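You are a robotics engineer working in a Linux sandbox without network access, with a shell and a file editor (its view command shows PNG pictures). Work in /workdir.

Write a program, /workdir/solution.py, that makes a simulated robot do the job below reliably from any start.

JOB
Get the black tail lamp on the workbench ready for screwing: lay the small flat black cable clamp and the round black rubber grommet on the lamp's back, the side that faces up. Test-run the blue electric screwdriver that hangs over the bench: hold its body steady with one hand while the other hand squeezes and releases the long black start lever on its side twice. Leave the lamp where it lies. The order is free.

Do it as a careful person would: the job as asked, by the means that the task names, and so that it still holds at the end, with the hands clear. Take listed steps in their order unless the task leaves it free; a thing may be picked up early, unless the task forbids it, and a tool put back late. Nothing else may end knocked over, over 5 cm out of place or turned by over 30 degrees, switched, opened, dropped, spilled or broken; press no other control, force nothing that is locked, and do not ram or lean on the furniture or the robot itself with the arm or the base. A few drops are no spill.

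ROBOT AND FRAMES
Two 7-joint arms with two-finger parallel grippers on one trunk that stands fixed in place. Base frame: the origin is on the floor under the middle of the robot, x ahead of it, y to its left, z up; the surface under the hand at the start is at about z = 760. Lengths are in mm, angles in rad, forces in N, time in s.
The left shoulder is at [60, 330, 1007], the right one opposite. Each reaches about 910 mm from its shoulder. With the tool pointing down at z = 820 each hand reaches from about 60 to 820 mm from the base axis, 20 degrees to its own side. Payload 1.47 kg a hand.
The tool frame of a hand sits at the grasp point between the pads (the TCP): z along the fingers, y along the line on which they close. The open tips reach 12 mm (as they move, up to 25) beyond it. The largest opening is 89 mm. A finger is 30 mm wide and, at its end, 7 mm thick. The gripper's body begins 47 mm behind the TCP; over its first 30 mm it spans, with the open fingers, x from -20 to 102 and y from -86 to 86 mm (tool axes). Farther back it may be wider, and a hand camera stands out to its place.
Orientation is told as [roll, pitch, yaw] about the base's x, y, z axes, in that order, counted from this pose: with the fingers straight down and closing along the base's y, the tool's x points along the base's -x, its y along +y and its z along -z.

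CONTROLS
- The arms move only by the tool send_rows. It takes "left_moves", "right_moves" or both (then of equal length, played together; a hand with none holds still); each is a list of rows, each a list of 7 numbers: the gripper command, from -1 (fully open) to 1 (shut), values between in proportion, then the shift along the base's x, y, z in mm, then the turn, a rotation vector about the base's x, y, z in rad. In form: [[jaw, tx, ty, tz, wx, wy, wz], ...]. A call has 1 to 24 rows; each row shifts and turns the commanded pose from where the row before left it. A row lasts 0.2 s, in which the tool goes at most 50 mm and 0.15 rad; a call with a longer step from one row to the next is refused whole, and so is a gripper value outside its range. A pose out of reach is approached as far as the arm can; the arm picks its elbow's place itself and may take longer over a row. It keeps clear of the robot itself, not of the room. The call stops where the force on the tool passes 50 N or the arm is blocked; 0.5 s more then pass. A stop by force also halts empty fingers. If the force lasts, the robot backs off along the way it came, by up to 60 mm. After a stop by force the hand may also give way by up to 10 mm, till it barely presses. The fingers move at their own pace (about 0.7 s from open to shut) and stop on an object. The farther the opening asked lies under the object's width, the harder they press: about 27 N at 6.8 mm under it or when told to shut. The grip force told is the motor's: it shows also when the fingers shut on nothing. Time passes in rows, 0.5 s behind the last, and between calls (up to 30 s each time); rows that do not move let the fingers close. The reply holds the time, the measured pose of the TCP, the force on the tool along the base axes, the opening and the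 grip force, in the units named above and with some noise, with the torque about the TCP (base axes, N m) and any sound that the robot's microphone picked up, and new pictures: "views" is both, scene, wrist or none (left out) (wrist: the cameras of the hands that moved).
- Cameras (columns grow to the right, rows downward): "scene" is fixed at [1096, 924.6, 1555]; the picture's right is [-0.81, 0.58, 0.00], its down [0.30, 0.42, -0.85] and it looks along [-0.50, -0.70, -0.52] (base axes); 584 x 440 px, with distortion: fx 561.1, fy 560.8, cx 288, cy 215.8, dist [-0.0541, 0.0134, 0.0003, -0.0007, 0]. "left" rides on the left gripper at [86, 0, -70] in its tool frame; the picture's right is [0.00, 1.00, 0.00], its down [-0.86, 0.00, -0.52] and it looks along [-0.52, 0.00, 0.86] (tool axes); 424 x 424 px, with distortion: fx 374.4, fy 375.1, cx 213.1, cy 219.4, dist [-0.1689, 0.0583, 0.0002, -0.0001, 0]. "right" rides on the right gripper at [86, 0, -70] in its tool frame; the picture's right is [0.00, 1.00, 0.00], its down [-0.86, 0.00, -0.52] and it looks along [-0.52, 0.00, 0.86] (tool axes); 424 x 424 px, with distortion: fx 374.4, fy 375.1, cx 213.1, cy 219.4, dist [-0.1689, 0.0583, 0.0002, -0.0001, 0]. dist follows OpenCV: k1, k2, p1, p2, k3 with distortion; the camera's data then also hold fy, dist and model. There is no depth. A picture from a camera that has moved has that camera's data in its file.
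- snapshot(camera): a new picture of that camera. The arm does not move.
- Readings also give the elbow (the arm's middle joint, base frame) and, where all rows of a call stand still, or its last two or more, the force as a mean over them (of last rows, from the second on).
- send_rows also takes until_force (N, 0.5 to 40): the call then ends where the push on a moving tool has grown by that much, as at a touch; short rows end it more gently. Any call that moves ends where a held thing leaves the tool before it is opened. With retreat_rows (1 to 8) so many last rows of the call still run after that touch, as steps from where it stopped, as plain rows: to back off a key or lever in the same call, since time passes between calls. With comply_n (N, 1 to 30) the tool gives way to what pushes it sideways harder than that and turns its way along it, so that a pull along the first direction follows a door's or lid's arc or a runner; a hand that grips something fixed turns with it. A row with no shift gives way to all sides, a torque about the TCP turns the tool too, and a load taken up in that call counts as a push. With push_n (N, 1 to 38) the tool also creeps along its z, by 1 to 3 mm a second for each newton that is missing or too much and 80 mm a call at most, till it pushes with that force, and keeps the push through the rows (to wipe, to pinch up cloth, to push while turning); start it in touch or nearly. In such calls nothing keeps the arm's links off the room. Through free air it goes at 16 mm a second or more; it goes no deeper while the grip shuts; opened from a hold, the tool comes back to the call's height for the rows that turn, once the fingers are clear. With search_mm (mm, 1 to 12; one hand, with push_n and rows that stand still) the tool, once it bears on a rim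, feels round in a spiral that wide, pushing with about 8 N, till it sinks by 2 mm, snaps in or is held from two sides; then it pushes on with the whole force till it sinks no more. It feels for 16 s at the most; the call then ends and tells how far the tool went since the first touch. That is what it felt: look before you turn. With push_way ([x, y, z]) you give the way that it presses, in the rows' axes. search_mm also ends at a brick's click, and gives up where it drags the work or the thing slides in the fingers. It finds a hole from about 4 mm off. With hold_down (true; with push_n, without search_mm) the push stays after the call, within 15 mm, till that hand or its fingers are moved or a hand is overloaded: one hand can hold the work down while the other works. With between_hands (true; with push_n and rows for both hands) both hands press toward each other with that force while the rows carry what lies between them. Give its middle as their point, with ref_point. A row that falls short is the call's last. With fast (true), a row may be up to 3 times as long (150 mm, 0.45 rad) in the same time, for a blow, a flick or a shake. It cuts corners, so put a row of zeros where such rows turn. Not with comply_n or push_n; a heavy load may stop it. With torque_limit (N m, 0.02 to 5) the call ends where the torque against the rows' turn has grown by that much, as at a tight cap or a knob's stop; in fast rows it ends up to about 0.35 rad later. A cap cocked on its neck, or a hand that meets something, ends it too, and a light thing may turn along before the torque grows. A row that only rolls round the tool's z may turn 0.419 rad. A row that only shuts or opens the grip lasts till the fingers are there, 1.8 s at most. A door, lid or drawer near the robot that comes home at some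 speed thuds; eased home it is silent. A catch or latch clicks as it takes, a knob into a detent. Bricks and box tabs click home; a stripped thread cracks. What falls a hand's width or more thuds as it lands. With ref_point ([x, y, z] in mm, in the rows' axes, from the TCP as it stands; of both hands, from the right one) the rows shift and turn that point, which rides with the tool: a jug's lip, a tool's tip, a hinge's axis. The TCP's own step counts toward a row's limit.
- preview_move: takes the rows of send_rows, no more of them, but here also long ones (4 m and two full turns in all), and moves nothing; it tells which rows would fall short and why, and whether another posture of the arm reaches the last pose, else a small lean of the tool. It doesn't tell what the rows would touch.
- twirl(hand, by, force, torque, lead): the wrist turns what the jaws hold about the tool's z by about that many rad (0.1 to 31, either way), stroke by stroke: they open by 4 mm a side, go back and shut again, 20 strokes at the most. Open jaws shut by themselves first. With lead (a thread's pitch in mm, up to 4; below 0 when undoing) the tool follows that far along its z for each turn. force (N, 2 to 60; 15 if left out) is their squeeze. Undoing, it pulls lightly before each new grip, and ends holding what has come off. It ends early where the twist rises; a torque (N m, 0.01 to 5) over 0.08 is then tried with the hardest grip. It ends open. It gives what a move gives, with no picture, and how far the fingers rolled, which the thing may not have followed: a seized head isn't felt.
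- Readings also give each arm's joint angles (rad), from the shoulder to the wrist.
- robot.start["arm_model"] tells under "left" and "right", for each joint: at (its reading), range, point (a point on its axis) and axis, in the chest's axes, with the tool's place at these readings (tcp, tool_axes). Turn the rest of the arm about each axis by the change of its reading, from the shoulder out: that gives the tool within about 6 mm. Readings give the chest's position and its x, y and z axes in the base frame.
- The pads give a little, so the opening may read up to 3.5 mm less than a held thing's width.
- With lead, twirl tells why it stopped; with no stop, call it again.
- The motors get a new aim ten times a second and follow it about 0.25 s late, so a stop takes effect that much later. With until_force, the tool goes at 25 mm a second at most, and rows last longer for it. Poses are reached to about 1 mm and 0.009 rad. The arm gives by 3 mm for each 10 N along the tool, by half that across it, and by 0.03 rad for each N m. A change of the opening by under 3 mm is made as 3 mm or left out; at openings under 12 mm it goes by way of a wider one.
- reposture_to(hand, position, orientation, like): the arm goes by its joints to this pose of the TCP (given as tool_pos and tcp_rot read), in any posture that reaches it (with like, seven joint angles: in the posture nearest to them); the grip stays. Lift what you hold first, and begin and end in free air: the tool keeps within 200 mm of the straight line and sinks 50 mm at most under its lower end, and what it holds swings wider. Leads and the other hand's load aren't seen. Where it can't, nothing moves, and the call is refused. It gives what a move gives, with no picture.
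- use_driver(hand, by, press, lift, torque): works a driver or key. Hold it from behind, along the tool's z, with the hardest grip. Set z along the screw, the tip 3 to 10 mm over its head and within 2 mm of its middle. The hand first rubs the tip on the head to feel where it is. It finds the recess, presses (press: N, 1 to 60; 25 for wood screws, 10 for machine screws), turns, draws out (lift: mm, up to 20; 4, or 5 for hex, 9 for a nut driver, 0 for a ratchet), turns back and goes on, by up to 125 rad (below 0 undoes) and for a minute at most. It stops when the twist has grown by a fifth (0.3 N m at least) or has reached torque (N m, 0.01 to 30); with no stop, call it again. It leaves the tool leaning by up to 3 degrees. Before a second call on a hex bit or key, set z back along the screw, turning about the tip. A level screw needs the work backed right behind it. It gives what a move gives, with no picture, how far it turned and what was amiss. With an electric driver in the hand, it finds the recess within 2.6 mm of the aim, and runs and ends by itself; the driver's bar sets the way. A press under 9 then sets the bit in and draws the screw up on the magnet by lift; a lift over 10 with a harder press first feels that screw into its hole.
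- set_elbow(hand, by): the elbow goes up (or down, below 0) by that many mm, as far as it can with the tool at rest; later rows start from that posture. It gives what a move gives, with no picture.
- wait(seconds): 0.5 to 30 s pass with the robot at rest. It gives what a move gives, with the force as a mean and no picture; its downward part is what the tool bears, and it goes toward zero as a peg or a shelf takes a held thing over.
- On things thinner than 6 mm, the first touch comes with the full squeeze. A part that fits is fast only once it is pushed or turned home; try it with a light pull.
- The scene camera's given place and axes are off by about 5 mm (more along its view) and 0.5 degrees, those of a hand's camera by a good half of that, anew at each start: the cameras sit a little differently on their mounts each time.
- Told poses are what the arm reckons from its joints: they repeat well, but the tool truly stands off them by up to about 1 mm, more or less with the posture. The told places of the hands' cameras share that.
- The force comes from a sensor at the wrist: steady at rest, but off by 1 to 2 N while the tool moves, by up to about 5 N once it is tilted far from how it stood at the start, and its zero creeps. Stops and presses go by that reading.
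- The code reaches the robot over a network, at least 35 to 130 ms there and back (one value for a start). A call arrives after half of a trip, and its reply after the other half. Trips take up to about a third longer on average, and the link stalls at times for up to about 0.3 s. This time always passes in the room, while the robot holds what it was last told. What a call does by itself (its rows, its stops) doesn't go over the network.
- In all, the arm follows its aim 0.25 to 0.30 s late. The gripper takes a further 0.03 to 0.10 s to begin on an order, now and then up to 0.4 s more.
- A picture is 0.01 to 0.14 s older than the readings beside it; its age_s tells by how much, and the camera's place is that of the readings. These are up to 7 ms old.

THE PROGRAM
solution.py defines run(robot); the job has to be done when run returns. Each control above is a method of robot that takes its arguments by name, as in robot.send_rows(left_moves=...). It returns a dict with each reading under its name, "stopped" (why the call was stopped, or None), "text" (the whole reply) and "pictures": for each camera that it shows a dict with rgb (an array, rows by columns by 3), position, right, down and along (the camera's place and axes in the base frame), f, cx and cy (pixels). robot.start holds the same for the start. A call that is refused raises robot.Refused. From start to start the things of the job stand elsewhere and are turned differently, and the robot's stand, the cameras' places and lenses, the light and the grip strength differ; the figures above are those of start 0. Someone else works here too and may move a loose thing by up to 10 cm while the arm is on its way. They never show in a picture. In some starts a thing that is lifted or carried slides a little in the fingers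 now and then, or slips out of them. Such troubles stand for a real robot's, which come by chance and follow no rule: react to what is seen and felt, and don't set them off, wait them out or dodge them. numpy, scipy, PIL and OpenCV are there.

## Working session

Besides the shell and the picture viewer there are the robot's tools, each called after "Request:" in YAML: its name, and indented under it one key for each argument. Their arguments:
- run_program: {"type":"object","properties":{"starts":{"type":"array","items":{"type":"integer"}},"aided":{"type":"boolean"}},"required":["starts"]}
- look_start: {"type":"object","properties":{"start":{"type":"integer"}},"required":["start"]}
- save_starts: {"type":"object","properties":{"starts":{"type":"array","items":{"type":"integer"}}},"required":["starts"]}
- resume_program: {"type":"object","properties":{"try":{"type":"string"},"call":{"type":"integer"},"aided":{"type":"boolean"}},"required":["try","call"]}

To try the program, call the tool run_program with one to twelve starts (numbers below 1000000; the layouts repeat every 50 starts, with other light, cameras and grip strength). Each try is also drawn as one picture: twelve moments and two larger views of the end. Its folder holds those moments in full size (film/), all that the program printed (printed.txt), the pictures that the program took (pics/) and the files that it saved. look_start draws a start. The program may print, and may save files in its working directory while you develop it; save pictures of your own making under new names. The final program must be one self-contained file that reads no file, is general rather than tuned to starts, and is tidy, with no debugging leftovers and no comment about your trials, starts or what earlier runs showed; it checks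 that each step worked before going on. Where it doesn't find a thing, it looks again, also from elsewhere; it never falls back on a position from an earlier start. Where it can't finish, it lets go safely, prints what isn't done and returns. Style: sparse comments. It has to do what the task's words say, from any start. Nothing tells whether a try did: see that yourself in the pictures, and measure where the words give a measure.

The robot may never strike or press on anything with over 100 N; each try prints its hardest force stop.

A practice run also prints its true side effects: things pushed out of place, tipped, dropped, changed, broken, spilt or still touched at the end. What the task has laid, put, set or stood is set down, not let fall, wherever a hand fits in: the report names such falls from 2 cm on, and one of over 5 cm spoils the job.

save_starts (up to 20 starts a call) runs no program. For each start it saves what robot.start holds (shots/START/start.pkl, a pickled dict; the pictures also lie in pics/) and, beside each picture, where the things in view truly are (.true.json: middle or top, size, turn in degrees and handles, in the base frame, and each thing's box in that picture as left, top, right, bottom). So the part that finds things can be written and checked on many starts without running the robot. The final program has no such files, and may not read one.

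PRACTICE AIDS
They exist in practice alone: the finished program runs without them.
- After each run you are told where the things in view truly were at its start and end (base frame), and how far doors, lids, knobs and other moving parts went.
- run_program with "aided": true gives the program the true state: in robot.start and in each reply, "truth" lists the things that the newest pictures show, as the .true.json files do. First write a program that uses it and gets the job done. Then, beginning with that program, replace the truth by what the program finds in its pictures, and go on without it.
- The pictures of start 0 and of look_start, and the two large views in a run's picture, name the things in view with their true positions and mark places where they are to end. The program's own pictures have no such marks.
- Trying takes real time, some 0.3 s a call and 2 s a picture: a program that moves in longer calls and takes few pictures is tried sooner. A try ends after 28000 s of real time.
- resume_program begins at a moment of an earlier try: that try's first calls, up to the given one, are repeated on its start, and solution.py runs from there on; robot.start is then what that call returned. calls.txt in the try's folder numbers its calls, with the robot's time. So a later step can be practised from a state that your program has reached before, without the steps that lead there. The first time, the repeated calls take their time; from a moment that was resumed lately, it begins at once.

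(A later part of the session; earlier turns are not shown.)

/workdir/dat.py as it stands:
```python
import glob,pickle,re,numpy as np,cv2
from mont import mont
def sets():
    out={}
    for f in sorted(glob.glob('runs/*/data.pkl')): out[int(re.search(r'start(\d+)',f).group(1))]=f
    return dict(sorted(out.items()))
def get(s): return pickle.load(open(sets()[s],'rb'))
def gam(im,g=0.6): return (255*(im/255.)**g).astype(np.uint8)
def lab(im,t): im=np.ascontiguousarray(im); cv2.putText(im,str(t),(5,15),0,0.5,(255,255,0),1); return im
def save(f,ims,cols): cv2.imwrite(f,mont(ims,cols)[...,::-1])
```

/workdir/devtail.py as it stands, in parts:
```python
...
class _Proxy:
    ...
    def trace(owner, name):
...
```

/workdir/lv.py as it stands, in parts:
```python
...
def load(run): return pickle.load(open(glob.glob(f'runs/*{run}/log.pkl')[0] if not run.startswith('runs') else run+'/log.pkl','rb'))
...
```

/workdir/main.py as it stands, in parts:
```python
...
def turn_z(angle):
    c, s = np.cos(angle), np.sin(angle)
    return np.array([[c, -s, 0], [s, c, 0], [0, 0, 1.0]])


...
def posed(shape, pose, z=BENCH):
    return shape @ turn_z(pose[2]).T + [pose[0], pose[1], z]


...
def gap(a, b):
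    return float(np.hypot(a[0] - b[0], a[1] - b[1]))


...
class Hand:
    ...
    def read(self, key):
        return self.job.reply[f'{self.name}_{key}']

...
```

Request:
run_program:
  starts: [731201,48803,120558,905259,3360,77711,264412,590163,18214,402365,666616,81267]

```text
start 731201: the program ran to its end; ended at 204 s after 119 calls; force stops 0; side effects: none; picture: runs/022_start731201/film.png
truly, at the start (base frame, mm): rubber grommet middle [504.0, 137.0, 769.0], turned 88.0 degrees; black tail lamp middle [369.0, 157.0, 784.0], turned 63.0 degrees; black cable clamp middle [389.0, -89.0, 763.0], turned 39.0 degrees; electric screwdriver middle [683.0, 70.0, 944.0], turned -95.0 degrees; driver start lever middle [697.0, 58.0, 927.0], turned to -0.0 degrees (shut 0.0, open 4.0); lamp lead middle [375.0, 166.0, 808.0]; connector latch middle [297.0, 260.0, 774.0], turned to -0.0 degrees (shut 0.0, open 4.0); white connector middle [304.0, 261.0, 775.0], turned 93.0 degrees; direction switch middle [689.0, 86.0, 971.0], slid to 0.0 (shut 0.0, open 7.0); torque ring middle [682.0, 68.0, 834.0], turned to 90.0 degrees (shut 0.0, open 180.0); black screw middle [600.0, -270.0, 766.0], turned 0.0 degrees; driver bit middle [682.0, 67.0, 805.0], turned to 0.0 degrees (shut 0.0, open 360.0)
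truly, at the end (base frame, mm): rubber grommet middle [391.0, 143.0, 803.0], turned 101.0 degrees; black tail lamp middle [369.0, 157.0, 784.0], turned 63.0 degrees; black cable clamp middle [371.0, 133.0, 797.0], turned 15.0 degrees; electric screwdriver middle [683.0, 70.0, 944.0], turned -95.0 degrees; driver start lever middle [696.0, 57.0, 927.0], turned to -0.0 degrees (shut 0.0, open 4.0); connector latch middle [297.0, 260.0, 774.0], turned to -0.0 degrees (shut 0.0, open 4.0); white connector middle [304.0, 261.0, 775.0], turned 93.0 degrees
truly, parts that move: driver start lever turns from 0 (shut) to 4 (open) degrees: -0 at the start, -0 to 4 on the way, -0 at the end; connector latch turns from 0 (shut) to 4 (open) degrees: -0 at the start, -0 to -0 on the way, -0 at the end; direction switch slides from 0 (shut) to 7 (open) mm: 0 at the start, 0 to 0 on the way, 0 at the end; torque ring turns from 0 (shut) to 180 (open) degrees: 90 at the start, 90 to 90 on the way, 90 at the end; driver bit turns from 0 (shut) to 360 (open) degrees: 0 at the start, 0 to 21239.8 on the way, 21239.8 at the end; tool drawer slides from 0 (shut) to 270 (open) mm: 0 at the start, 0 to 0 on the way, 0 at the end
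Done.

start 48803: the program ran to its end; ended at 237 s after 132 calls; force stops 0; side effects: none; picture: runs/022_start48803/film.png
truly, at the start (base frame, mm): rubber grommet middle [443.0, 251.0, 769.0], turned 60.0 degrees; black tail lamp middle [498.0, -36.0, 784.0], turned -175.0 degrees; black cable clamp middle [639.0, 33.0, 763.0], turned 53.0 degrees; electric screwdriver middle [783.0, 70.0, 944.0], turned -95.0 degrees; driver start lever middle [797.0, 57.0, 927.0], turned to -0.0 degrees (shut 0.0, open 4.0); lamp lead middle [556.0, -38.0, 823.0]
truly, at the end (base frame, mm): rubber grommet middle [504.0, -10.0, 803.0], turned -174.0 degrees; black tail lamp middle [498.0, -36.0, 784.0], turned -175.0 degrees; black cable clamp middle [482.0, -33.0, 797.0], turned 45.0 degrees; electric screwdriver middle [784.0, 71.0, 944.0], turned -95.0 degrees; driver start lever middle [798.0, 58.0, 927.0], turned to -0.0 degrees (shut 0.0, open 4.0)
truly, parts that move: driver start lever turns from 0 (shut) to 4 (open) degrees: -0 at the start, -0 to 4 on the way, -0 at the end; direction switch slides from 0 (shut) to 7 (open) mm: 0 at the start, 0 to 0 on the way, 0 at the end; torque ring turns from 0 (shut) to 180 (open) degrees: 90 at the start, 90 to 90 on the way, 90 at the end; driver bit turns from 0 (shut) to 360 (open) degrees: 0 at the start, 0 to 21954.8 on the way, 21954.8 at the end; connector latch turns from 0 (shut) to 4 (open) degrees: -0 at the start, -0 to -0 on the way, -0 at the end; feeder speed knob turns from 0 (shut) to 180 (open) degrees: 0 at the start, 0 to 0 on the way, 0 at the end; green start button slides from 0 (shut) to 4 (open) mm: -0 at the start, -0 to -0 on the way, -0 at the end; red stop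 button slides from 0 (shut) to 4 (open) mm: -0 at the start, -0 to -0 on the way, -0 at the end
Done.

start 120558: the program ran to its end; ended at 224 s after 123 calls; force stops 0; side effects: none; picture: runs/022_start120558/film.png
truly, at the start (base frame, mm): rubber grommet middle [375.0, 62.0, 769.0], turned 1.0 degrees; black tail lamp middle [607.0, 73.0, 784.0], turned 50.0 degrees; black cable clamp middle [454.0, -255.0, 763.0], turned 53.0 degrees; electric screwdriver middle [733.0, 70.0, 944.0], turned -95.0 degrees; driver start lever middle [747.0, 57.0, 927.0], turned to -0.0 degrees (shut 0.0, open 4.0); direction switch middle [739.0, 86.0, 971.0], slid to 0.0 (shut 0.0, open 7.0); blue parts tray middle [685.0, -285.0, 774.0], turned -90.0 degrees; lamp lead middle [622.0, 80.0, 807.0]; white connector middle [573.0, 180.0, 775.0], turned 84.0 degrees; yellow parts tray middle [685.0, -385.0, 774.0], turned -90.0 degrees
truly, at the end (base frame, mm): rubber grommet middle [574.0, 79.0, 803.0], turned 157.0 degrees; black tail lamp middle [607.0, 73.0, 784.0], turned 50.0 degrees; black cable clamp middle [620.0, 55.0, 797.0], turned 60.0 degrees; electric screwdriver middle [732.0, 70.0, 944.0], turned -95.0 degrees; driver start lever middle [746.0, 57.0, 926.0], turned to -0.0 degrees (shut 0.0, open 4.0); green start button middle [220.0, 543.0, 767.0], slid to -0.0 (shut 0.0, open 4.0); red stop button middle [165.0, 543.0, 767.0], slid to -0.0 (shut 0.0, open 4.0); belt speed dial middle [95.0, 543.0, 769.0], turned to 0.0 degrees (shut 0.0, open 120.0)
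truly, parts that move: driver start lever turns from 0 (shut) to 4 (open) degrees: -0 at the start, -0 to 4 on the way, -0 at the end; direction switch slides from 0 (shut) to 7 (open) mm: 0 at the start, 0 to 0 on the way, 0 at the end; connector latch turns from 0 (shut) to 4 (open) degrees: -0 at the start, -0 to -0 on the way, -0 at the end; torque ring turns from 0 (shut) to 180 (open) degrees: 90 at the start, 90 to 90 on the way, 90 at the end; driver bit turns from 0 (shut) to 360 (open) degrees: 0 at the start, 0 to 21954.8 on the way, 21954.8 at the end; green start button slides from 0 (shut) to 4 (open) mm: -0 at the start, -0 to -0 on the way, -0 at the end; red stop button slides from 0 (shut) to 4 (open) mm: -0 at the start, -0 to -0 on the way, -0 at the end; belt speed dial turns from 0 (shut) to 120 (open) degrees: 0 at the start, 0 to 0 on the way, 0 at the end
Done.

start 905259: the program ran to its end; ended at 217 s after 120 calls; force stops 0; side effects: none; picture: runs/022_start905259/film.png
truly, at the start (base frame, mm): rubber grommet middle [468.0, 153.0, 769.0], turned -75.0 degrees; black tail lamp middle [523.0, -76.0, 784.0], turned 8.0 degrees; black cable clamp middle [545.0, -328.0, 763.0], turned -66.0 degrees; electric screwdriver middle [783.0, 120.0, 944.0], turned -95.0 degrees; driver start lever middle [797.0, 107.0, 927.0], turned to -0.0 degrees (shut 0.0, open 4.0); lamp lead middle [515.0, -23.0, 802.0]; blue parts tray middle [735.0, -235.0, 774.0], turned -90.0 degrees; direction switch middle [789.0, 136.0, 971.0], slid to 0.0 (shut 0.0, open 7.0)
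truly, at the end (base frame, mm): rubber grommet middle [499.0, -65.0, 803.0], turned 59.0 degrees; black tail lamp middle [523.0, -76.0, 784.0], turned 8.0 degrees; black cable clamp middle [538.0, -98.0, 797.0], turned -135.0 degrees; electric screwdriver middle [784.0, 120.0, 944.0], turned -95.0 degrees; driver start lever middle [797.0, 108.0, 927.0], turned to -0.0 degrees (shut 0.0, open 4.0)
truly, parts that move: driver start lever turns from 0 (shut) to 4 (open) degrees: -0 at the start, -0 to 4 on the way, -0 at the end; direction switch slides from 0 (shut) to 7 (open) mm: 0 at the start, 0 to 0 on the way, 0 at the end; connector latch turns from 0 (shut) to 4 (open) degrees: -0 at the start, -0 to -0 on the way, -0 at the end; torque ring turns from 0 (shut) to 180 (open) degrees: 90 at the start, 90 to 90 on the way, 90 at the end; driver bit turns from 0 (shut) to 360 (open) degrees: 0 at the start, 0 to 21776 on the way, 21776 at the end; blue test button slides from 0 (shut) to 4 (open) mm: -0 at the start, -0 to -0 on the way, -0 at the end; tool drawer slides from 0 (shut) to 270 (open) mm: 0 at the start, 0 to 0 on the way, 0 at the end; red main switch turns from 0 (shut) to 90 (open) degrees: 90 at the start, 90 to 90 on the way, 90 at the end
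Done.

start 3360: the program ran to its end; ended at 212 s after 123 calls; force stops 0; side effects: none; picture: runs/022_start3360/film.png
truly, at the start (base frame, mm): rubber grommet middle [419.0, 306.0, 769.0], turned -154.0 degrees; black tail lamp middle [598.0, 197.0, 784.0], turned -43.0 degrees; black cable clamp middle [446.0, -168.0, 763.0], turned -180.0 degrees; electric screwdriver middle [733.0, 70.0, 944.0], turned -95.0 degrees; driver start lever middle [747.0, 58.0, 927.0], turned to -0.0 degrees (shut 0.0, open 4.0); round foam pad middle [597.0, 408.0, 762.0], turned -102.0 degrees; round foam pad middle [597.0, 425.0, 762.0], turned -102.0 degrees; round foam pad middle [614.0, 408.0, 762.0], turned -102.0 degrees; round foam pad middle [597.0, 442.0, 762.0], turned -102.0 degrees; round foam pad middle [614.0, 425.0, 762.0], turned -102.0 degrees; round foam pad middle [631.0, 407.0, 762.0], turned -102.0 degrees; round foam pad middle [597.0, 459.0, 762.0], turned -102.0 degrees; round foam pad middle [614.0, 442.0, 762.0], turned -102.0 degrees; round foam pad middle [631.0, 424.0, 762.0], turned -102.0 degrees; round foam pad middle [597.0, 476.0, 762.0], turned -102.0 degrees; round foam pad middle [614.0, 459.0, 762.0], turned -102.0 degrees
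truly, at the end (base frame, mm): rubber grommet middle [591.0, 186.0, 803.0], turned -118.0 degrees; black tail lamp middle [598.0, 197.0, 784.0], turned -43.0 degrees; black cable clamp middle [607.0, 213.0, 797.0], turned -120.0 degrees; electric screwdriver middle [733.0, 70.0, 944.0], turned -95.0 degrees; driver start lever middle [746.0, 58.0, 926.0], turned to -0.0 degrees (shut 0.0, open 4.0); green start button middle [220.0, 543.0, 767.0], slid to -0.0 (shut 0.0, open 4.0); red stop button middle [165.0, 543.0, 767.0], slid to -0.0 (shut 0.0, open 4.0); belt speed dial middle [95.0, 543.0, 769.0], turned to 0.0 degrees (shut 0.0, open 120.0)
truly, parts that move: driver start lever turns from 0 (shut) to 4 (open) degrees: -0 at the start, -0 to 4 on the way, -0 at the end; direction switch slides from 0 (shut) to 7 (open) mm: 0 at the start, 0 to 0 on the way, 0 at the end; torque ring turns from 0 (shut) to 180 (open) degrees: 90 at the start, 90 to 90 on the way, 90 at the end; driver bit turns from 0 (shut) to 360 (open) degrees: 0 at the start, 0 to 21001.5 on the way, 21001.5 at the end; green start button slides from 0 (shut) to 4 (open) mm: -0 at the start, -0 to -0 on the way, -0 at the end; tool drawer slides from 0 (shut) to 270 (open) mm: 0 at the start, 0 to 0 on the way, 0 at the end; blue test button slides from 0 (shut) to 4 (open) mm: -0 at the start, -0 to -0 on the way, -0 at the end; red stop button slides from 0 (shut) to 4 (open) mm: -0 at the start, -0 to -0 on the way, -0 at the end
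Done.

start 77711: the program ran to its end; ended at 244 s after 137 calls; force stops 0; side effects: none; picture: runs/022_start77711/film.png
truly, at the start (base frame, mm): rubber grommet middle [505.0, 307.0, 769.0], turned 147.0 degrees; black tail lamp middle [542.0, -52.0, 784.0], turned -113.0 degrees; black cable clamp middle [347.0, -96.0, 763.0], turned 27.0 degrees; electric screwdriver middle [683.0, 70.0, 944.0], turned -95.0 degrees; driver start lever middle [697.0, 57.0, 927.0], turned to -0.0 degrees (shut 0.0, open 4.0); direction switch middle [689.0, 86.0, 971.0], slid to 0.0 (shut 0.0, open 7.0); lamp lead middle [652.0, 12.0, 805.0]
truly, at the end (base frame, mm): rubber grommet middle [538.0, -29.0, 803.0], turned 108.0 degrees; black tail lamp middle [542.0, -52.0, 784.0], turned -113.0 degrees; black cable clamp middle [524.0, -65.0, 797.0], turned 60.0 degrees; electric screwdriver middle [683.0, 70.0, 944.0], turned -95.0 degrees; driver start lever middle [697.0, 58.0, 927.0], turned to -0.0 degrees (shut 0.0, open 4.0); green start button middle [170.0, 543.0, 767.0], slid to -0.0 (shut 0.0, open 4.0); red stop button middle [115.0, 543.0, 767.0], slid to -0.0 (shut 0.0, open 4.0); belt speed dial middle [45.0, 543.0, 769.0], turned to 0.0 degrees (shut 0.0, open 120.0); round foam pad middle [547.0, 424.0, 762.0], turned -102.0 degrees; round foam pad middle [547.0, 407.0, 762.0], turned -102.0 degrees
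truly, parts that move: driver start lever turns from 0 (shut) to 4 (open) degrees: -0 at the start, -0 to 4 on the way, -0 at the end; direction switch slides from 0 (shut) to 7 (open) mm: 0 at the start, 0 to 0 on the way, 0 at the end; connector latch turns from 0 (shut) to 4 (open) degrees: -0 at the start, -0 to -0 on the way, -0 at the end; torque ring turns from 0 (shut) to 180 (open) degrees: 90 at the start, 90 to 90 on the way, 90 at the end; driver bit turns from 0 (shut) to 360 (open) degrees: 0 at the start, 0 to 26304.1 on the way, 26304.1 at the end; feeder switch turns from -12 (shut) to 12 (open) degrees: -12 at the start, -12 to -12 on the way, -12 at the end; tool drawer slides from 0 (shut) to 270 (open) mm: 0 at the start, 0 to 0 on the way, 0 at the end; green start button slides from 0 (shut) to 4 (open) mm: -0 at the start, -0 to -0 on the way, -0 at the end
Done.

start 264412: the program ran to its end; ended at 209 s after 119 calls; force stops 0; side effects: none; picture: runs/022_start264412/film.png
truly, at the start (base frame, mm): rubber grommet middle [477.0, -126.0, 769.0], turned -58.0 degrees; black tail lamp middle [568.0, 190.0, 784.0], turned 2.0 degrees; black cable clamp middle [388.0, -280.0, 763.0], turned -44.0 degrees; electric screwdriver middle [733.0, 70.0, 944.0], turned -95.0 degrees; driver start lever middle [747.0, 58.0, 927.0], turned to -0.0 degrees (shut 0.0, open 4.0); round foam pad middle [597.0, 408.0, 762.0], turned -102.0 degrees; torque ring middle [732.0, 68.0, 834.0], turned to 90.0 degrees (shut 0.0, open 180.0); round foam pad middle [614.0, 408.0, 762.0], turned -102.0 degrees; round foam pad middle [597.0, 425.0, 762.0], turned -102.0 degrees; round foam pad middle [631.0, 407.0, 762.0], turned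 -102.0 degrees; round foam pad middle [614.0, 425.0, 762.0], turned -102.0 degrees; round foam pad middle [597.0, 442.0, 762.0], turned -102.0 degrees; driver bit middle [732.0, 67.0, 805.0], turned to 0.0 degrees (shut 0.0, open 360.0); round foam pad middle [631.0, 424.0, 762.0], turned -102.0 degrees; round foam pad middle [614.0, 442.0, 762.0], turned -102.0 degrees; round foam pad middle [597.0, 459.0, 762.0], turned -102.0 degrees
truly, at the end (base frame, mm): rubber grommet middle [557.0, 208.0, 803.0], turned 69.0 degrees; black tail lamp middle [567.0, 190.0, 784.0], turned 1.0 degrees; black cable clamp middle [567.0, 169.0, 797.0], turned 90.0 degrees; electric screwdriver middle [733.0, 70.0, 944.0], turned -95.0 degrees; driver start lever middle [747.0, 58.0, 927.0], turned to -0.0 degrees (shut 0.0, open 4.0); green start button middle [220.0, 543.0, 767.0], slid to -0.0 (shut 0.0, open 4.0); red stop button middle [165.0, 543.0, 767.0], slid to -0.0 (shut 0.0, open 4.0); belt speed dial middle [95.0, 543.0, 769.0], turned to 0.0 degrees (shut 0.0, open 120.0)
truly, parts that move: driver start lever turns from 0 (shut) to 4 (open) degrees: -0 at the start, -0 to 4 on the way, -0 at the end; torque ring turns from 0 (shut) to 180 (open) degrees: 90 at the start, 90 to 90 on the way, 90 at the end; driver bit turns from 0 (shut) to 360 (open) degrees: 0 at the start, 0 to 21299.4 on the way, 21299.4 at the end; direction switch slides from 0 (shut) to 7 (open) mm: 0 at the start, 0 to 0 on the way, 0 at the end; green start button slides from 0 (shut) to 4 (open) mm: -0 at the start, -0 to -0 on the way, -0 at the end; connector latch turns from 0 (shut) to 4 (open) degrees: -0 at the start, -0 to -0 on the way, -0 at the end; tool drawer slides from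 0 (shut) to 270 (open) mm: 0 at the start, 0 to 0 on the way, 0 at the end; blue test button slides from 0 (shut) to 4 (open) mm: -0 at the start, -0 to -0 on the way, -0 at the end
Done.

start 590163: the program ran to its end; ended at 246 s after 136 calls; force stops 0; side effects: none; picture: runs/022_start590163/film.png
truly, at the start (base frame, mm): rubber grommet middle [411.0, 238.0, 769.0], turned 102.0 degrees; black tail lamp middle [465.0, -26.0, 784.0], turned -145.0 degrees; black cable clamp middle [529.0, -364.0, 763.0], turned -58.0 degrees; electric screwdriver middle [733.0, 70.0, 944.0], turned -95.0 degrees; driver start lever middle [747.0, 57.0, 927.0], turned to -0.0 degrees (shut 0.0, open 4.0); lamp lead middle [534.0, -9.0, 822.0]; white connector middle [620.0, 86.0, 775.0], turned -9.0 degrees
truly, at the end (base frame, mm): rubber grommet middle [450.0, -10.0, 803.0], turned -167.0 degrees; black tail lamp middle [465.0, -26.0, 784.0], turned -145.0 degrees; black cable clamp middle [453.0, -35.0, 797.0], turned 75.0 degrees; electric screwdriver middle [733.0, 70.0, 944.0], turned -95.0 degrees; driver start lever middle [747.0, 57.0, 927.0], turned to -0.0 degrees (shut 0.0, open 4.0); green start button middle [220.0, 543.0, 767.0], slid to -0.0 (shut 0.0, open 4.0); red stop button middle [165.0, 543.0, 767.0], slid to -0.0 (shut 0.0, open 4.0); belt speed dial middle [95.0, 543.0, 769.0], turned to 0.0 degrees (shut 0.0, open 120.0)
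truly, parts that move: driver start lever turns from 0 (shut) to 4 (open) degrees: -0 at the start, -0 to 4 on the way, -0 at the end; direction switch slides from 0 (shut) to 7 (open) mm: 0 at the start, 0 to 0 on the way, 0 at the end; torque ring turns from 0 (shut) to 180 (open) degrees: 90 at the start, 90 to 90 on the way, 90 at the end; driver bit turns from 0 (shut) to 360 (open) degrees: 0 at the start, 0 to 24099.6 on the way, 24099.6 at the end; green start button slides from 0 (shut) to 4 (open) mm: -0 at the start, -0 to -0 on the way, -0 at the end; connector latch turns from 0 (shut) to 4 (open) degrees: -0 at the start, -0 to -0 on the way, -0 at the end; red stop button slides from 0 (shut) to 4 (open) mm: -0 at the start, -0 to -0 on the way, -0 at the end; tool drawer slides from 0 (shut) to 270 (open) mm: 0 at the start, 0 to 0 on the way, 0 at the end
Done.

start 18214: the program ran to its end; ended at 216 s after 122 calls; force stops 0; side effects: none; picture: runs/022_start18214/film.png
truly, at the start (base frame, mm): rubber grommet middle [552.0, 278.0, 769.0], turned 82.0 degrees; black tail lamp middle [602.0, -81.0, 784.0], turned 5.0 degrees; black cable clamp middle [584.0, -212.0, 763.0], turned -162.0 degrees; electric screwdriver middle [733.0, 70.0, 944.0], turned -95.0 degrees; driver start lever middle [747.0, 57.0, 927.0], turned to -0.0 degrees (shut 0.0, open 4.0); direction switch middle [739.0, 86.0, 971.0], slid to 0.0 (shut 0.0, open 7.0); white connector middle [660.0, -80.0, 798.0], turned 137.0 degrees
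truly, at the end (base frame, mm): rubber grommet middle [602.0, -92.0, 803.0], turned 173.0 degrees; black tail lamp middle [602.0, -81.0, 784.0], turned 5.0 degrees; black cable clamp middle [593.0, -63.0, 797.0], turned 105.0 degrees; electric screwdriver middle [732.0, 70.0, 944.0], turned -95.0 degrees; driver start lever middle [745.0, 57.0, 926.0], turned to -0.0 degrees (shut 0.0, open 4.0); green start button middle [220.0, 543.0, 767.0], slid to -0.0 (shut 0.0, open 4.0); red stop button middle [165.0, 543.0, 767.0], slid to -0.0 (shut 0.0, open 4.0); belt speed dial middle [95.0, 543.0, 769.0], turned to 0.0 degrees (shut 0.0, open 120.0)
truly, parts that move: driver start lever turns from 0 (shut) to 4 (open) degrees: -0 at the start, -0 to 4 on the way, -0 at the end; direction switch slides from 0 (shut) to 7 (open) mm: 0 at the start, 0 to 0 on the way, 0 at the end; connector latch turns from 0 (shut) to 4 (open) degrees: -0 at the start, -0 to -0 on the way, -0 at the end; torque ring turns from 0 (shut) to 180 (open) degrees: 90 at the start, 90 to 90 on the way, 90 at the end; driver bit turns from 0 (shut) to 360 (open) degrees: 0 at the start, 0 to 21359 on the way, 21359 at the end; green start button slides from 0 (shut) to 4 (open) mm: -0 at the start, -0 to -0 on the way, -0 at the end; red stop button slides from 0 (shut) to 4 (open) mm: -0 at the start, -0 to -0 on the way, -0 at the end; belt speed dial turns from 0 (shut) to 120 (open) degrees: 0 at the start, 0 to 0 on the way, 0 at the end
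Done.

start 402365: the program ran to its end; ended at 222 s after 121 calls; force stops 0; side effects: none; picture: runs/022_start402365/film.png
truly, at the start (base frame, mm): rubber grommet middle [589.0, 75.0, 769.0], turned -163.0 degrees; black tail lamp middle [461.0, 160.0, 784.0], turned 172.0 degrees; black cable clamp middle [577.0, -259.0, 763.0], turned -40.0 degrees; electric screwdriver middle [733.0, 70.0, 944.0], turned -95.0 degrees; driver start lever middle [747.0, 57.0, 927.0], turned to -0.0 degrees (shut 0.0, open 4.0); lamp lead middle [495.0, 121.0, 804.0]; connector latch middle [379.0, 69.0, 775.0], turned to -0.0 degrees (shut 0.0, open 4.0); white connector middle [385.0, 72.0, 776.0], turned 116.0 degrees
truly, at the end (base frame, mm): rubber grommet middle [444.0, 179.0, 803.0], turned -18.0 degrees; black tail lamp middle [461.0, 160.0, 784.0], turned 172.0 degrees; black cable clamp middle [485.0, 135.0, 797.0], turned 180.0 degrees; electric screwdriver middle [734.0, 70.0, 944.0], turned -95.0 degrees; driver start lever middle [747.0, 58.0, 927.0], turned to -0.0 degrees (shut 0.0, open 4.0); green start button middle [220.0, 543.0, 767.0], slid to -0.0 (shut 0.0, open 4.0); red stop button middle [165.0, 543.0, 767.0], slid to -0.0 (shut 0.0, open 4.0); belt speed dial middle [95.0, 543.0, 769.0], turned to 0.0 degrees (shut 0.0, open 120.0)
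truly, parts that move: driver start lever turns from 0 (shut) to 4 (open) degrees: -0 at the start, -0 to 4 on the way, -0 at the end; connector latch turns from 0 (shut) to 4 (open) degrees: -0 at the start, -0 to -0 on the way, -0 at the end; direction switch slides from 0 (shut) to 7 (open) mm: 0 at the start, 0 to 0 on the way, 0 at the end; torque ring turns from 0 (shut) to 180 (open) degrees: 90 at the start, 90 to 90 on the way, 90 at the end; driver bit turns from 0 (shut) to 360 (open) degrees: 0 at the start, 0 to 21835.6 on the way, 21835.6 at the end; green start button slides from 0 (shut) to 4 (open) mm: -0 at the start, -0 to -0 on the way, -0 at the end; red stop button slides from 0 (shut) to 4 (open) mm: -0 at the start, -0 to -0 on the way, -0 at the end; belt speed dial turns from 0 (shut) to 120 (open) degrees: 0 at the start, 0 to 0 on the way, 0 at the end
Done.

start 666616: the program ran to its end; ended at 210 s after 121 calls; force stops 0; side effects: none; picture: runs/022_start666616/film.png
truly, at the start (base frame, mm): rubber grommet middle [385.0, 120.0, 769.0], turned -1.0 degrees; black tail lamp middle [592.0, 125.0, 784.0], turned 92.0 degrees; black cable clamp middle [578.0, -192.0, 763.0], turned -103.0 degrees; electric screwdriver middle [733.0, 70.0, 944.0], turned -95.0 degrees; driver start lever middle [747.0, 57.0, 927.0], turned to -0.0 degrees (shut 0.0, open 4.0); connector latch middle [466.0, 127.0, 775.0], turned to -0.0 degrees (shut 0.0, open 4.0); white connector middle [473.0, 128.0, 776.0], turned 99.0 degrees; lamp lead middle [589.0, 90.0, 805.0]; round foam pad middle [597.0, 407.0, 762.0], turned -102.0 degrees; round foam pad middle [597.0, 424.0, 762.0], turned -102.0 degrees; round foam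 pad middle [614.0, 407.0, 762.0], turned -102.0 degrees; round foam pad middle [597.0, 441.0, 762.0], turned -102.0 degrees; round foam pad middle [614.0, 424.0, 762.0], turned -102.0 degrees; round foam pad middle [631.0, 407.0, 762.0], turned -102.0 degrees; round foam pad middle [614.0, 441.0, 762.0], turned -102.0 degrees; round foam pad middle [597.0, 458.0, 762.0], turned -102.0 degrees
truly, at the end (base frame, mm): rubber grommet middle [573.0, 102.0, 803.0], turned 46.0 degrees; black tail lamp middle [592.0, 125.0, 784.0], turned 92.0 degrees; black cable clamp middle [604.0, 109.0, 797.0], turned 180.0 degrees; electric screwdriver middle [734.0, 71.0, 944.0], turned -95.0 degrees; driver start lever middle [747.0, 58.0, 926.0], turned to -0.0 degrees (shut 0.0, open 4.0); green start button middle [220.0, 543.0, 767.0], slid to -0.0 (shut 0.0, open 4.0); red stop button middle [165.0, 543.0, 767.0], slid to -0.0 (shut 0.0, open 4.0); belt speed dial middle [95.0, 543.0, 769.0], turned to 0.0 degrees (shut 0.0, open 120.0)
truly, parts that move: driver start lever turns from 0 (shut) to 4 (open) degrees: -0 at the start, -0 to 4 on the way, -0 at the end; connector latch turns from 0 (shut) to 4 (open) degrees: -0 at the start, -0 to -0 on the way, -0 at the end; direction switch slides from 0 (shut) to 7 (open) mm: 0 at the start, 0 to 0 on the way, 0 at the end; torque ring turns from 0 (shut) to 180 (open) degrees: 90 at the start, 90 to 90 on the way, 90 at the end; driver bit turns from 0 (shut) to 360 (open) degrees: 0 at the start, 0 to 20048.2 on the way, 20048.2 at the end; green start button slides from 0 (shut) to 4 (open) mm: -0 at the start, -0 to -0 on the way, -0 at the end; red stop button slides from 0 (shut) to 4 (open) mm: -0 at the start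, -0 to -0 on the way, -0 at the end; feeder switch turns from -12 (shut) to 12 (open) degrees: -12 at the start, -12 to -12 on the way, -12 at the end
Done.

start 81267: the program ran to its end; ended at 210 s after 121 calls; force stops 0; side effects: none; picture: runs/022_start81267/film.png
truly, at the start (base frame, mm): rubber grommet middle [435.0, 251.0, 769.0], turned 95.0 degrees; black tail lamp middle [417.0, 7.0, 784.0], turned -159.0 degrees; black cable clamp middle [455.0, -115.0, 763.0], turned -122.0 degrees; electric screwdriver middle [733.0, 120.0, 944.0], turned -95.0 degrees; driver start lever middle [747.0, 107.0, 927.0], turned to -0.0 degrees (shut 0.0, open 4.0); lamp lead middle [481.0, 20.0, 820.0]; white connector middle [572.0, 117.0, 775.0], turned -10.0 degrees; round foam pad middle [597.0, 457.0, 762.0], turned -102.0 degrees; round foam pad middle [614.0, 457.0, 762.0], turned -102.0 degrees; round foam pad middle [597.0, 474.0, 762.0], turned -102.0 degrees; torque ring middle [732.0, 118.0, 834.0], turned to 90.0 degrees (shut 0.0, open 180.0); round foam pad middle [614.0, 474.0, 762.0], turned -102.0 degrees; round foam pad middle [631.0, 457.0, 762.0], turned -102.0 degrees; round foam pad middle [597.0, 491.0, 762.0], turned -102.0 degrees; driver bit middle [732.0, 117.0, 805.0], turned to 0.0 degrees (shut 0.0, open 360.0); round foam pad middle [631.0, 474.0, 762.0], turned -102.0 degrees
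truly, at the end (base frame, mm): rubber grommet middle [415.0, 36.0, 803.0], turned 70.0 degrees; black tail lamp middle [417.0, 7.0, 784.0], turned -159.0 degrees; black cable clamp middle [398.0, 5.0, 797.0], turned -120.0 degrees; electric screwdriver middle [733.0, 120.0, 945.0], turned -95.0 degrees; driver start lever middle [746.0, 107.0, 927.0], turned to -0.0 degrees (shut 0.0, open 4.0); green start button middle [220.0, 593.0, 767.0], slid to -0.0 (shut 0.0, open 4.0); red stop button middle [165.0, 593.0, 767.0], slid to -0.0 (shut 0.0, open 4.0); belt speed dial middle [95.0, 593.0, 769.0], turned to 0.0 degrees (shut 0.0, open 120.0)
truly, parts that move: driver start lever turns from 0 (shut) to 4 (open) degrees: -0 at the start, -0 to 4 on the way, -0 at the end; torque ring turns from 0 (shut) to 180 (open) degrees: 90 at the start, 90 to 90 on the way, 90 at the end; driver bit turns from 0 (shut) to 360 (open) degrees: 0 at the start, 0 to 21418.5 on the way, 21418.5 at the end; connector latch turns from 0 (shut) to 4 (open) degrees: -0 at the start, -0 to -0 on the way, -0 at the end; direction switch slides from 0 (shut) to 7 (open) mm: 0 at the start, 0 to 0 on the way, 0 at the end; green start button slides from 0 (shut) to 4 (open) mm: -0 at the start, -0 to -0 on the way, -0 at the end; red stop button slides from 0 (shut) to 4 (open) mm: -0 at the start, -0 to -0 on the way, -0 at the end; belt speed dial turns from 0 (shut) to 120 (open) degrees: 0 at the start, 0 to 0 on the way, 0 at the end
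Done.
```

```bash
cd /workdir && python rs.py 022 | sed 's/err \[\] tilt \[\] //'; for r in runs/022* runs/019*; do echo -n "$(grep -E '^spot_lamp \[[0-9]+, [0-9]+\]' $r/trace.txt | head -1 | grep -oE '\] [0-9.]+\)' | head -2 | tr -d '])\n') |"; echo -n "$(grep -E '^spot_part \[[0-9]+, [0-9]+\]' $r/trace.txt | while read l; do echo "$l" | grep -oE '\] [0-9.]+\)' | head -2 | tr -d '])\n'; echo -n ' ,'; done) |"; grep -E '^fit_part' $r/trace.txt | grep -oE '\] [0-9.]+\)' | tr -d '])\n'; echo; done
```

```text
022_start3360 room [63, 41] mark [8, 8] F [0.3, 0.3] [2.37, 2.66, 1.87] 
022_start18214 room [27, 57] mark [8, 8] F [0.4, 0.4] [2.85, 2.98, 1.89] 
022_start48803 room [13, 31] mark [1, 1] F [0.4, 0.1] [2.3, 2.23, 1.53] 
022_start77711 room [23, 56] mark [3, 2, 5] F [0.3, 0.2] [3.37, 2.1, 2.05, 1.61] 
022_start81267 room [17, 68] mark [2, 2] F [0.2, 0.3] [2.52, 2.47, 1.63] 
022_start120558 room [72, 9] mark [4, 3] F [0.4, 0.2] [2.29, 2.17, 1.69] 
022_start264412 room [14, 88] mark [8, 8] F [0.4, 0.3] [2.26, 2.29, 1.57] 
022_start402365 room [17, 9] mark [1, 1] F [0.3, 0.6] [3.06, 2.37, 1.52] 
022_start590163 room [56, 49] mark [2, 4, 4] F [0.7, 0.5] [2.12, 2.61, 2.5, 1.79] 
022_start666616 room [48, 14] mark [4, 3] F [0.3, 0.1] [2.09, 2.38, 1.8] 
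022_start731201 room [38, 35] mark [0, 0] F [0.1, 0.2] [3.02, 3.12, 1.76] 
022_start905259 room [137, 32] mark [3, 4] F [0.2, 0.2] [1.68, 3.05, 1.65] 
 0.97 0.63 | 0.66 0.38 , 0.73 0.30 , | 0.74 0.79
 0.95 0.55 | 0.64 0.43 , 0.77 0.29 , | 0.76 0.75
 1.25 0.56 | 0.65 0.39 , 0.76 0.32 , | 0.65 0.75
 1.22 0.60 | 0.75 0.38 , 0.83 0.33 , | 0.74 0.84
 1.21 0.48 | 0.68 0.43 , 0.57 0.36 , | 0.69 0.80
 1.22 0.55 | 0.62 0.42 , 0.82 0.30 , | 0.54 0.81
 1.17 0.52 | 0.71 0.41 , 0.83 0.30 , | 0.70 0.82
 0.98 0.53 | 0.59 0.44 , 0.87 0.34 , | 0.72 0.77
 0.78 0.41 | 0.74 0.44 , 0.85 0.36 , | 0.72 0.81
 1.14 0.77 | 0.79 0.41 , 0.74 0.29 , | 0.82 0.69
 0.96 0.50 | 0.78 0.39 , 0.79 0.22 , | 0.78 0.80
 1.02 0.60 | 0.69 0.39 , 0.84 0.24 , | 0.66 0.80
 1.31 0.54 | 0.71 0.40 , 0.70 0.35 , | 0.76 0.85
 1.03 0.44 | 0.61 0.40 , 0.85 0.29 , | 0.72 0.82
 1.10 0.63 | 0.63 0.40 , 0.76 0.28 , | 0.75 0.78
 0.76 0.43 | 0.70 0.45 , 0.89 0.32 , | 0.75 0.79
 1.04 0.39 | 0.60 0.41 , 0.70 0.28 , | 0.72 0.71
 1.16 0.57 | 0.75 0.47 , 0.88 0.30 , | 0.79 0.83
 1.14 0.47 | 0.76 0.42 , 0.77 0.30 , | 0.76 0.78
 0.98 0.50 | 0.71 0.46 , 0.78 0.25 , | 0.75 0.78
```

```bash
cd /workdir && python - <<'E'
from lv import *
import warnings
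rows=[]
for r in sorted(glob.glob('runs/019*')+glob.glob('runs/022*')+glob.glob('runs/009*')+glob.glob('runs/011*')+glob.glob('runs/008*')):
    try: L=load(r)
    except Exception: continue
    for i,v in enumerate(L['views']):
        if i>9 and i%4: continue
        rgb=cv2.GaussianBlur(np.asarray(v['pic']['rgb'],np.float32),(0,0),0.8)
        R,g,b=cv2.split(rgb); chroma,bl=(g-R)/(g+R+8),(b-g)/(b+g+8)
        green=(chroma>0.17)&(np.abs(bl)<0.13)
        rows.append((i,green.sum(),np.median(chroma[green]),np.median(bl[green]),np.median(g[green]),np.median(g)))
rows=np.array(rows); np.set_printoptions(precision=3,suppress=True)
print(len(rows)); print(np.percentile(rows,[0,1,5,50,95,99,100],axis=0))
print(rows[np.argsort(rows[:,1])[:4]])
E
python -m pyflakes main.py 2>&1 | head; awk 'length>120{print FILENAME": "FNR}' main.py
```

```text
869
[[     0.     44834.         0.218     -0.099     60.233     44.814]
 [     0.     67371.6        0.237     -0.05      67.423     60.91 ]
 [     0.     78476.         0.252     -0.031     76.345     70.539]
 [     9.    109367.         0.279     -0.013     91.266     88.37 ]
 [    40.    144674.         0.304      0.007    109.252    106.86 ]
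 [    60.    153170.04       0.314      0.013    120.111    118.463]
 [    72.    159602.         0.326      0.014    134.721    135.046]]
[[   20.    44834.        0.282     0.003    87.347    44.814]
 [   20.    53399.        0.22     -0.05     77.617    59.515]
 [   20.    56991.        0.26     -0.018    93.099    57.932]
 [   36.    60374.        0.28      0.002    80.923    64.842]]
python3.13: No module named pyflakes
```

```bash
cd /workdir && python - <<'E'
import ast,collections
src=open('main.py').read(); t=ast.parse(src)
loads=collections.Counter(n.id for n in ast.walk(t) if isinstance(n,ast.Name) and isinstance(n.ctx,ast.Load))
attrs=collections.Counter(n.attr for n in ast.walk(t) if isinstance(n,ast.Attribute) and isinstance(n.ctx,ast.Load))
for n in ast.walk(t):
    if isinstance(n,(ast.FunctionDef,ast.ClassDef)) and not loads[n.name] and not attrs[n.name] and not n.name.startswith('__'): print('def',n.name)
    if isinstance(n,ast.Attribute) and isinstance(n.ctx,ast.Store) and not attrs[n.attr]: print('attr',n.attr)
    if isinstance(n,ast.Name) and isinstance(n.ctx,ast.Store) and not loads[n.id] and not attrs[n.id] and n.id!='_': print('name',n.id)
    if isinstance(n,ast.FunctionDef):
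        l={x.id for x in ast.walk(n) if isinstance(x,ast.Name) and isinstance(x.ctx,ast.Load)}
        for x in ast.walk(n):
            if isinstance(x,ast.Name) and isinstance(x.ctx,ast.Store) and x.id not in l and x.id!='_': print('local',n.name,x.id)
        for a in n.args.args:
            if a.arg not in l and a.arg!='self': print('arg',n.name,a.arg)
E
grep -n '#' main.py | cut -c1-130; grep -n -A32 'def put(self' main.py | head -60
```

```text
def run
attr light
25:# Geometry
101:# x, y, radius, height above the back
106:# height above the tip, half width, inner and outer face from the pad
110:# turn: from the part's own yaw; lift: of the tips above its base; slides: how far off its middle the pads may sit
112:# The dark spot, or pair of spots, by which a part shows on the black lamp
124:# Pictures
236:# Finding the lamp and the parts
383:# What stands in the way
459:# Finding the screwdriver
502:# The arms
610:        if abs(self.read('joint angles')[2]) > 0.65:  # a rolled upper arm runs into the shoulder's stop
673:# The job
687:        self.last_held = {}  # where each part that has been lifted left the fingers
688:        self.set_down = set()  # parts that were let go on the lamp
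689:        self.on_lamp = {}  # poses of the parts last seen on the lamp
706:    # The screwdriver
788:    # Looking over the bench
889:    # Taking a part
925:        if floor == BACK and (room < -15 or self.tries[part.name] > 4):  # out of the fingers' reach, but on the lamp
956:    # Laying a part
1004:    def put(self, hand):
1005-        part, doubts = hand.hold.part, 0
1006-        for _ in range(5):
1007-            if self.relief is None:
1008-                self.inspect_lamp(hand)
1009-                doubts += 1
1010-            spot, _ = self.plan_spot(hand)
1011-            hand.travel([*spot[:2], CARRY + 10], spot[2])
1012-            if doubts < 2 and not self.lamp_stayed(hand.look(), strict=doubts == 0):
1013-                self.relief = None
1014-            elif hand.lower(spot, BACK) < 11:
1015-                self.last_held[part.name] = posed(hand.hold.body, spot).mean(0)
1016-                self.relief = None
1017-                hand.let_go()
1018-                self.set_down.add(part.name)
1019-                self.inspect_lamp(hand)
1020-                return
1021-            else:
1022-                self.bad_spots.append(spot)
1023-                hand.rise()
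1024-        raise Trouble(f'there is no free place for the {part.name} on the lamp')
1025-
1026-    def put_aside(self, hand, spot, floor):
1027-        name = hand.hold.part.name
1028-        try:
1029-            hand.travel([*spot[:2], CARRY], spot[2])
1030-        except Trouble:
1031-            spot, floor = np.r_[hand.position[:2], hand.yaw], BENCH
1032-        if np.isinf(hand.lower(spot, floor)):
1033-            hand.rise()
1034-            raise Trouble(f'there was nothing to set the {name} on')
1035-        self.last_held[name] = posed(hand.hold.body, spot).mean(0)
1036-        hand.let_go()
```

```bash
cd /workdir && python - <<'E'
from lv import *
import re
for r in sorted(glob.glob('runs/019*')+glob.glob('runs/022*')):
    L=load(r); tr=open(r+'/trace.txt').read()
    sp={len(e[5]):posed(e[5],e[3][0]).mean(0) for e in L['ev'] if e[0]=='spot'}
    last=[np.array([float(x) for x in m.split(',')]) for m in re.findall(r'spot_on_back \[.*?\] \(\[(.*?)\]',tr)][-2:]
    z=[float(m) for m in re.findall(r'uf2.5 p\[.*?, .*?, (.*?)\]',tr)]
    o=[float(m) for m in re.findall(r'uf2.5 p.*? o(\S+)',tr)]
    print(r[9:],[round(gap(sp[k],p),1) for k,p in zip((16,80),last)],z,o)
E
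```

```text
start50 [1.7, 0.8] [819.7, 822.6] [11.1, 25.2]
start52 [1.0, 1.5] [820.4, 822.9] [10.9, 24.5]
start54 [1.4, 2.8] [819.6, 827.0] [11.2, 24.1]
start55 [1.3, 0.3] [819.6, 822.4] [11.1, 25.5]
start56 [1.0, 1.9] [820.7, 821.9] [11.2, 25.9]
start57 [1.3, 0.6] [820.9, 826.1] [10.9, 24.0]
start79 [1.7, 4.5] [818.6, 821.2] [11.2, 24.5]
start81 [0.9, 0.6] [819.6, 821.9] [11.2, 25.3]
start120558 [0.7, 2.3] [819.4, 822.2] [10.9, 25.7]
start18214 [2.1, 1.2] [821.2, 826.4] [10.8, 24.0]
start264412 [2.0, 1.7] [818.7, 821.7] [27.6, 24.4]
start3360 [0.6, 1.4] [819.8, 822.6] [11.2, 26.0]
start402365 [1.3, 1.1] [818.7, 822.1] [27.7, 24.7]
start48803 [0.8, 2.6] [819.5, 822.2] [10.8, 25.6]
start590163 [0.2, 1.8] [819.4, 822.6] [11.2, 26.1]
start666616 [0.8, 2.3] [820.0, 822.1] [11.2, 24.9]
start731201 [0.7, 3.3] [820.3, 825.4] [10.7, 26.0]
start77711 [1.9, 0.9] [820.5, 821.9] [11.1, 25.2]
start81267 [1.5, 0.5] [819.8, 822.1] [11.3, 26.1]
start905259 [0.6, 2.4] [819.9, 821.5] [11.3, 25.5]
```

```bash
cd /workdir && for r in 019_start54 019_start57 022_start18214 022_start731201 022_start3360; do echo == $r; grep -E '^  #' runs/$r/trace.txt | awk '/uf3 /{buf=""} {buf=buf"\n"$0} /uf2.5/{last=buf} END{print last}' | sed -E 's/ q\[.*//; s/ t[0-9.]+ / /; s/F\[[^]]*\] //' | head -9; done
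```

```text
== 019_start54

  #98 l n11 uf3 p[464.9, 210.7, 783.8] o42.1 g0.1
  #99 l n1 uf- p[463.7, 210.4, 788.1] o41.8 g0.0
  #100 l n3 uf- p[463.7, 210.4, 788.6] o24.1 g27.6
  #101 l n6 uf- p[463.6, 211.2, 899.5] o24.1 g27.5
  #102 l n17 uf- p[558.6, 69.9, 911.0] o24.1 g27.8
  #104 l n16 uf5 p[558.4, 69.7, 835.1] o24.1 g27.9
  #105 l n20 uf2.5 p[558.7, 69.7, 827.0] o24.1 g28.1
== 019_start57

  #100 l n10 uf3 p[434.1, 347.0, 783.9] o42.0 g0.1
  #101 l n1 uf- p[433.0, 346.0, 788.2] o42.0 g0.0
  #102 l n3 uf- p[433.0, 346.8, 788.5] o24.5 g27.8
  #103 l n6 uf- p[432.7, 346.9, 900.0] o24.5 g28.0
  #104 l n13 uf- p[483.6, -121.6, 909.2] o24.0 g28.1
  #106 l n15 uf5 p[483.7, -119.8, 835.4] o24.0 g28.0
  #107 l n20 uf2.5 p[483.3, -119.7, 826.1] o24.0 g28.0
== 022_start18214

  #98 l n11 uf3 p[550.5, 277.9, 784.1] o42.3 g0.0
  #99 l n1 uf- p[551.4, 276.9, 788.4] o42.3 g0.0
  #100 l n3 uf- p[551.3, 277.0, 788.6] o24.3 g27.6
  #101 l n6 uf- p[551.7, 277.4, 899.8] o24.3 g27.7
  #102 l n15 uf- p[602.4, -93.5, 910.2] o24.0 g28.2
  #104 l n15 uf5 p[602.4, -93.0, 835.1] o24.0 g27.5
  #105 l n20 uf2.5 p[602.6, -93.3, 826.4] o24.0 g28.0
== 022_start731201

  #94 l n11 uf3 p[504.2, 136.7, 784.4] o42.4 g0.0
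  #95 l n1 uf- p[503.9, 136.7, 788.1] o42.4 g0.0
  #96 l n3 uf- p[504.0, 136.7, 788.2] o26.0 g27.4
  #97 l n6 uf- p[503.5, 136.6, 899.7] o26.0 g28.0
  #98 l n5 uf- p[391.5, 142.9, 910.3] o26.0 g28.2
  #100 l n15 uf5 p[391.9, 142.6, 835.2] o26.0 g28.0
  #101 l n20 uf2.5 p[391.5, 142.6, 825.4] o26.0 g27.8
== 022_start3360

  #98 l n10 uf3 p[419.4, 306.9, 784.3] o41.6 g0.1
  #99 l n1 uf- p[419.3, 306.9, 788.4] o42.0 g0.0
  #100 l n3 uf- p[419.6, 306.7, 788.5] o26.0 g27.7
  #101 l n6 uf- p[419.2, 306.6, 900.4] o26.0 g28.0
  #102 l n7 uf- p[590.5, 186.7, 909.4] o26.0 g28.1
  #104 l n15 uf5 p[591.3, 186.9, 836.0] o26.0 g27.6
  #105 l n21 uf2.5 p[590.7, 186.9, 822.6] o26.0 g27.9
```

```bash
cd /workdir && for r in 019_start54 019_start57 022_start18214 022_start731201 022_start3360 019_start79; do grep 'uf2.5' runs/$r/trace.txt | tail -1 | sed -E 's/ q\[.*\] e\[[^]]*\]//' | cut -c1-260; done
```

```text
  #105 t188.4 l n20 uf2.5 p[558.7, 69.7, 827.0] F[0.2, -0.4, 0.8] o24.1 g28.1 stopped in row 10 (left hand): the force on the tool changed by as much as was asked; the commanded pose now lies on the row's line, as far along as the tool got 
  #107 t188.5 l n20 uf2.5 p[483.3, -119.7, 826.1] F[-0.4, -0.1, 0.8] o24.0 g28.0 stopped in row 13 (left hand): the force on the tool changed by as much as was asked; the commanded pose now lies on the row's line, as far along as the tool got 
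  #105 t186.6 l n20 uf2.5 p[602.6, -93.3, 826.4] F[0.4, 0.0, -0.2] o24.0 g28.0 stopped in row 12 (left hand): the force on the tool changed by as much as was asked; the commanded pose now lies on the row's line, as far along as the tool got 
  #101 t173.8 l n20 uf2.5 p[391.5, 142.6, 825.4] F[-0.2, 0.2, -0.3] o26.0 g27.8 stopped in row 12 (left hand): the force on the tool changed by as much as was asked; the commanded pose now lies on the row's line, as far along as the tool got 
  #105 t181.7 l n21 uf2.5 p[590.7, 186.9, 822.6] F[-0.3, -0.2, -0.1] o26.0 g27.9 stopped in row 15 (left hand): the force on the tool changed by as much as was asked; the commanded pose now lies on the row's line, as far along as the tool got 
  #105 t193.9 l n20 uf2.5 p[451.0, 151.9, 821.2] F[-0.1, -0.2, 0.2] o24.5 g27.3 stopped in row 17 (left hand): the force on the tool changed by as much as was asked; the commanded pose now lies on the row's line, as far along as the tool got 
```

```bash
cd /workdir && python - <<'E'
from lv import *
import re
for r in sorted(glob.glob('runs/009*')+glob.glob('runs/008*')+glob.glob('runs/015*')+glob.glob('runs/020*')+glob.glob('runs/021_start31')):
    try: L=load(r); tr=open(r+'/trace.txt').read()
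    except Exception: continue
    out=[]
    for v in L['views']:
        if 20<v['opening']<27 and 'rubber grommet' in v['truth']:
            tcp=np.array(v['pic']['position'])-v['axes']@[86,0,-70]; t=v['truth']['rubber grommet']
            d=(np.array(t['centre'])-tcp)@v['axes']
            if np.linalg.norm(d)<40: out=[np.round(d).tolist(),t['tilt']]
    z=[float(m) for m in re.findall(r'uf2.5 p\[.*?, .*?, (.*?)\]',tr)]
    if z and z[-1]>823.5 or r.endswith('0'): print(r[5:],out,z[-1:])
E
```

```text
008_start19 [[0.0, 0.0, 19.0], 1] [826.9]
008_start23 [[-1.0, -0.0, 19.0], 1] [827.3]
008_start26 [[0.0, 1.0, 19.0], 1] [826.8]
009_start10 [[0.0, 0.0, 19.0], 1] [822.6]
009_start4 [[0.0, 0.0, 19.0], 1] [826.5]
009_start7 [[-2.0, -0.0, 22.0], 0] [826.0]
015_start24 [[-1.0, -1.0, 20.0], 0] [826.9]
020_start9 [[-0.0, 0.0, 18.0], 4] [827.1]
021_start31 [[0.0, -0.0, 23.0], 1] [825.9]
```

```bash
cd /workdir && python - <<'E'
from lv import *
import re
rows=[]
for r in sorted(glob.glob('runs/009*')+glob.glob('runs/008*')+glob.glob('runs/015*')+glob.glob('runs/019*')+glob.glob('runs/022*')):
    try: L=load(r); tr=open(r+'/trace.txt').read()
    except Exception: continue
    sp=[e for e in L['ev'] if e[0]=='spot' and len(e[5])>16]
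    m=re.findall(r' (.) n\d+ uf2.5 p\[.*?, .*?, (.*?)\].*? o(\S+)',tr)
    if not sp or len(m)!=2: continue
    e=sp[-1]; lamp=e[2]; s=e[3][0]
    d=(np.r_[s[:2]-lamp[:2],0])@turn_z(lamp[2])
    rows.append((float(m[-1][1]),m[-1][0],float(m[-1][2]),np.round(d[:2]).astype(int).tolist(),round(np.degrees(s[2]-lamp[2]))%180,np.round(s[:2]).astype(int).tolist()))
rows.sort()
for x in rows[::3][:10]+rows[-14:]: print(*x)
E
```

```text
821.2 l 24.5 [-20, -14] 148 [451, 152]
821.7 l 24.4 [-8, 18] 89 [558, 209]
821.9 l 25.2 [-20, -14] 98 [536, -29]
821.9 l 26.0 [-20, -16] 113 [534, -28]
822.1 l 24.7 [18, -18] 143 [445, 178]
822.2 l 25.6 [-8, -26] 130 [503, -10]
822.3 l 25.9 [12, -10] 151 [406, -29]
822.5 l 25.2 [0, -22] 118 [571, -38]
822.6 l 25.2 [12, -2] 159 [571, 262]
822.6 l 26.0 [2, -14] 103 [591, 187]
822.9 l 26.0 [-2, -22] 100 [622, 58]
823.0 l 25.5 [-4, -24] 130 [494, -16]
823.1 l 25.7 [0, -22] 123 [553, 25]
823.2 l 25.2 [-6, 18] 88 [562, 209]
825.4 l 26.0 [-2, -26] 132 [391, 143]
826.0 l 23.9 [14, -16] 158 [484, -123]
826.1 l 24.0 [12, -16] 158 [484, -121]
826.4 l 24.0 [0, -14] 101 [602, -94]
826.5 l 23.9 [-2, -24] 126 [564, 68]
826.8 l 25.6 [2, -24] 120 [666, 108]
826.9 l 23.9 [6, -24] 107 [535, -33]
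826.9 l 24.1 [-2, -24] 56 [374, 73]
827.0 l 24.1 [4, -24] 111 [558, 70]
827.3 l 24.1 [6, -28] 117 [450, -99]
```

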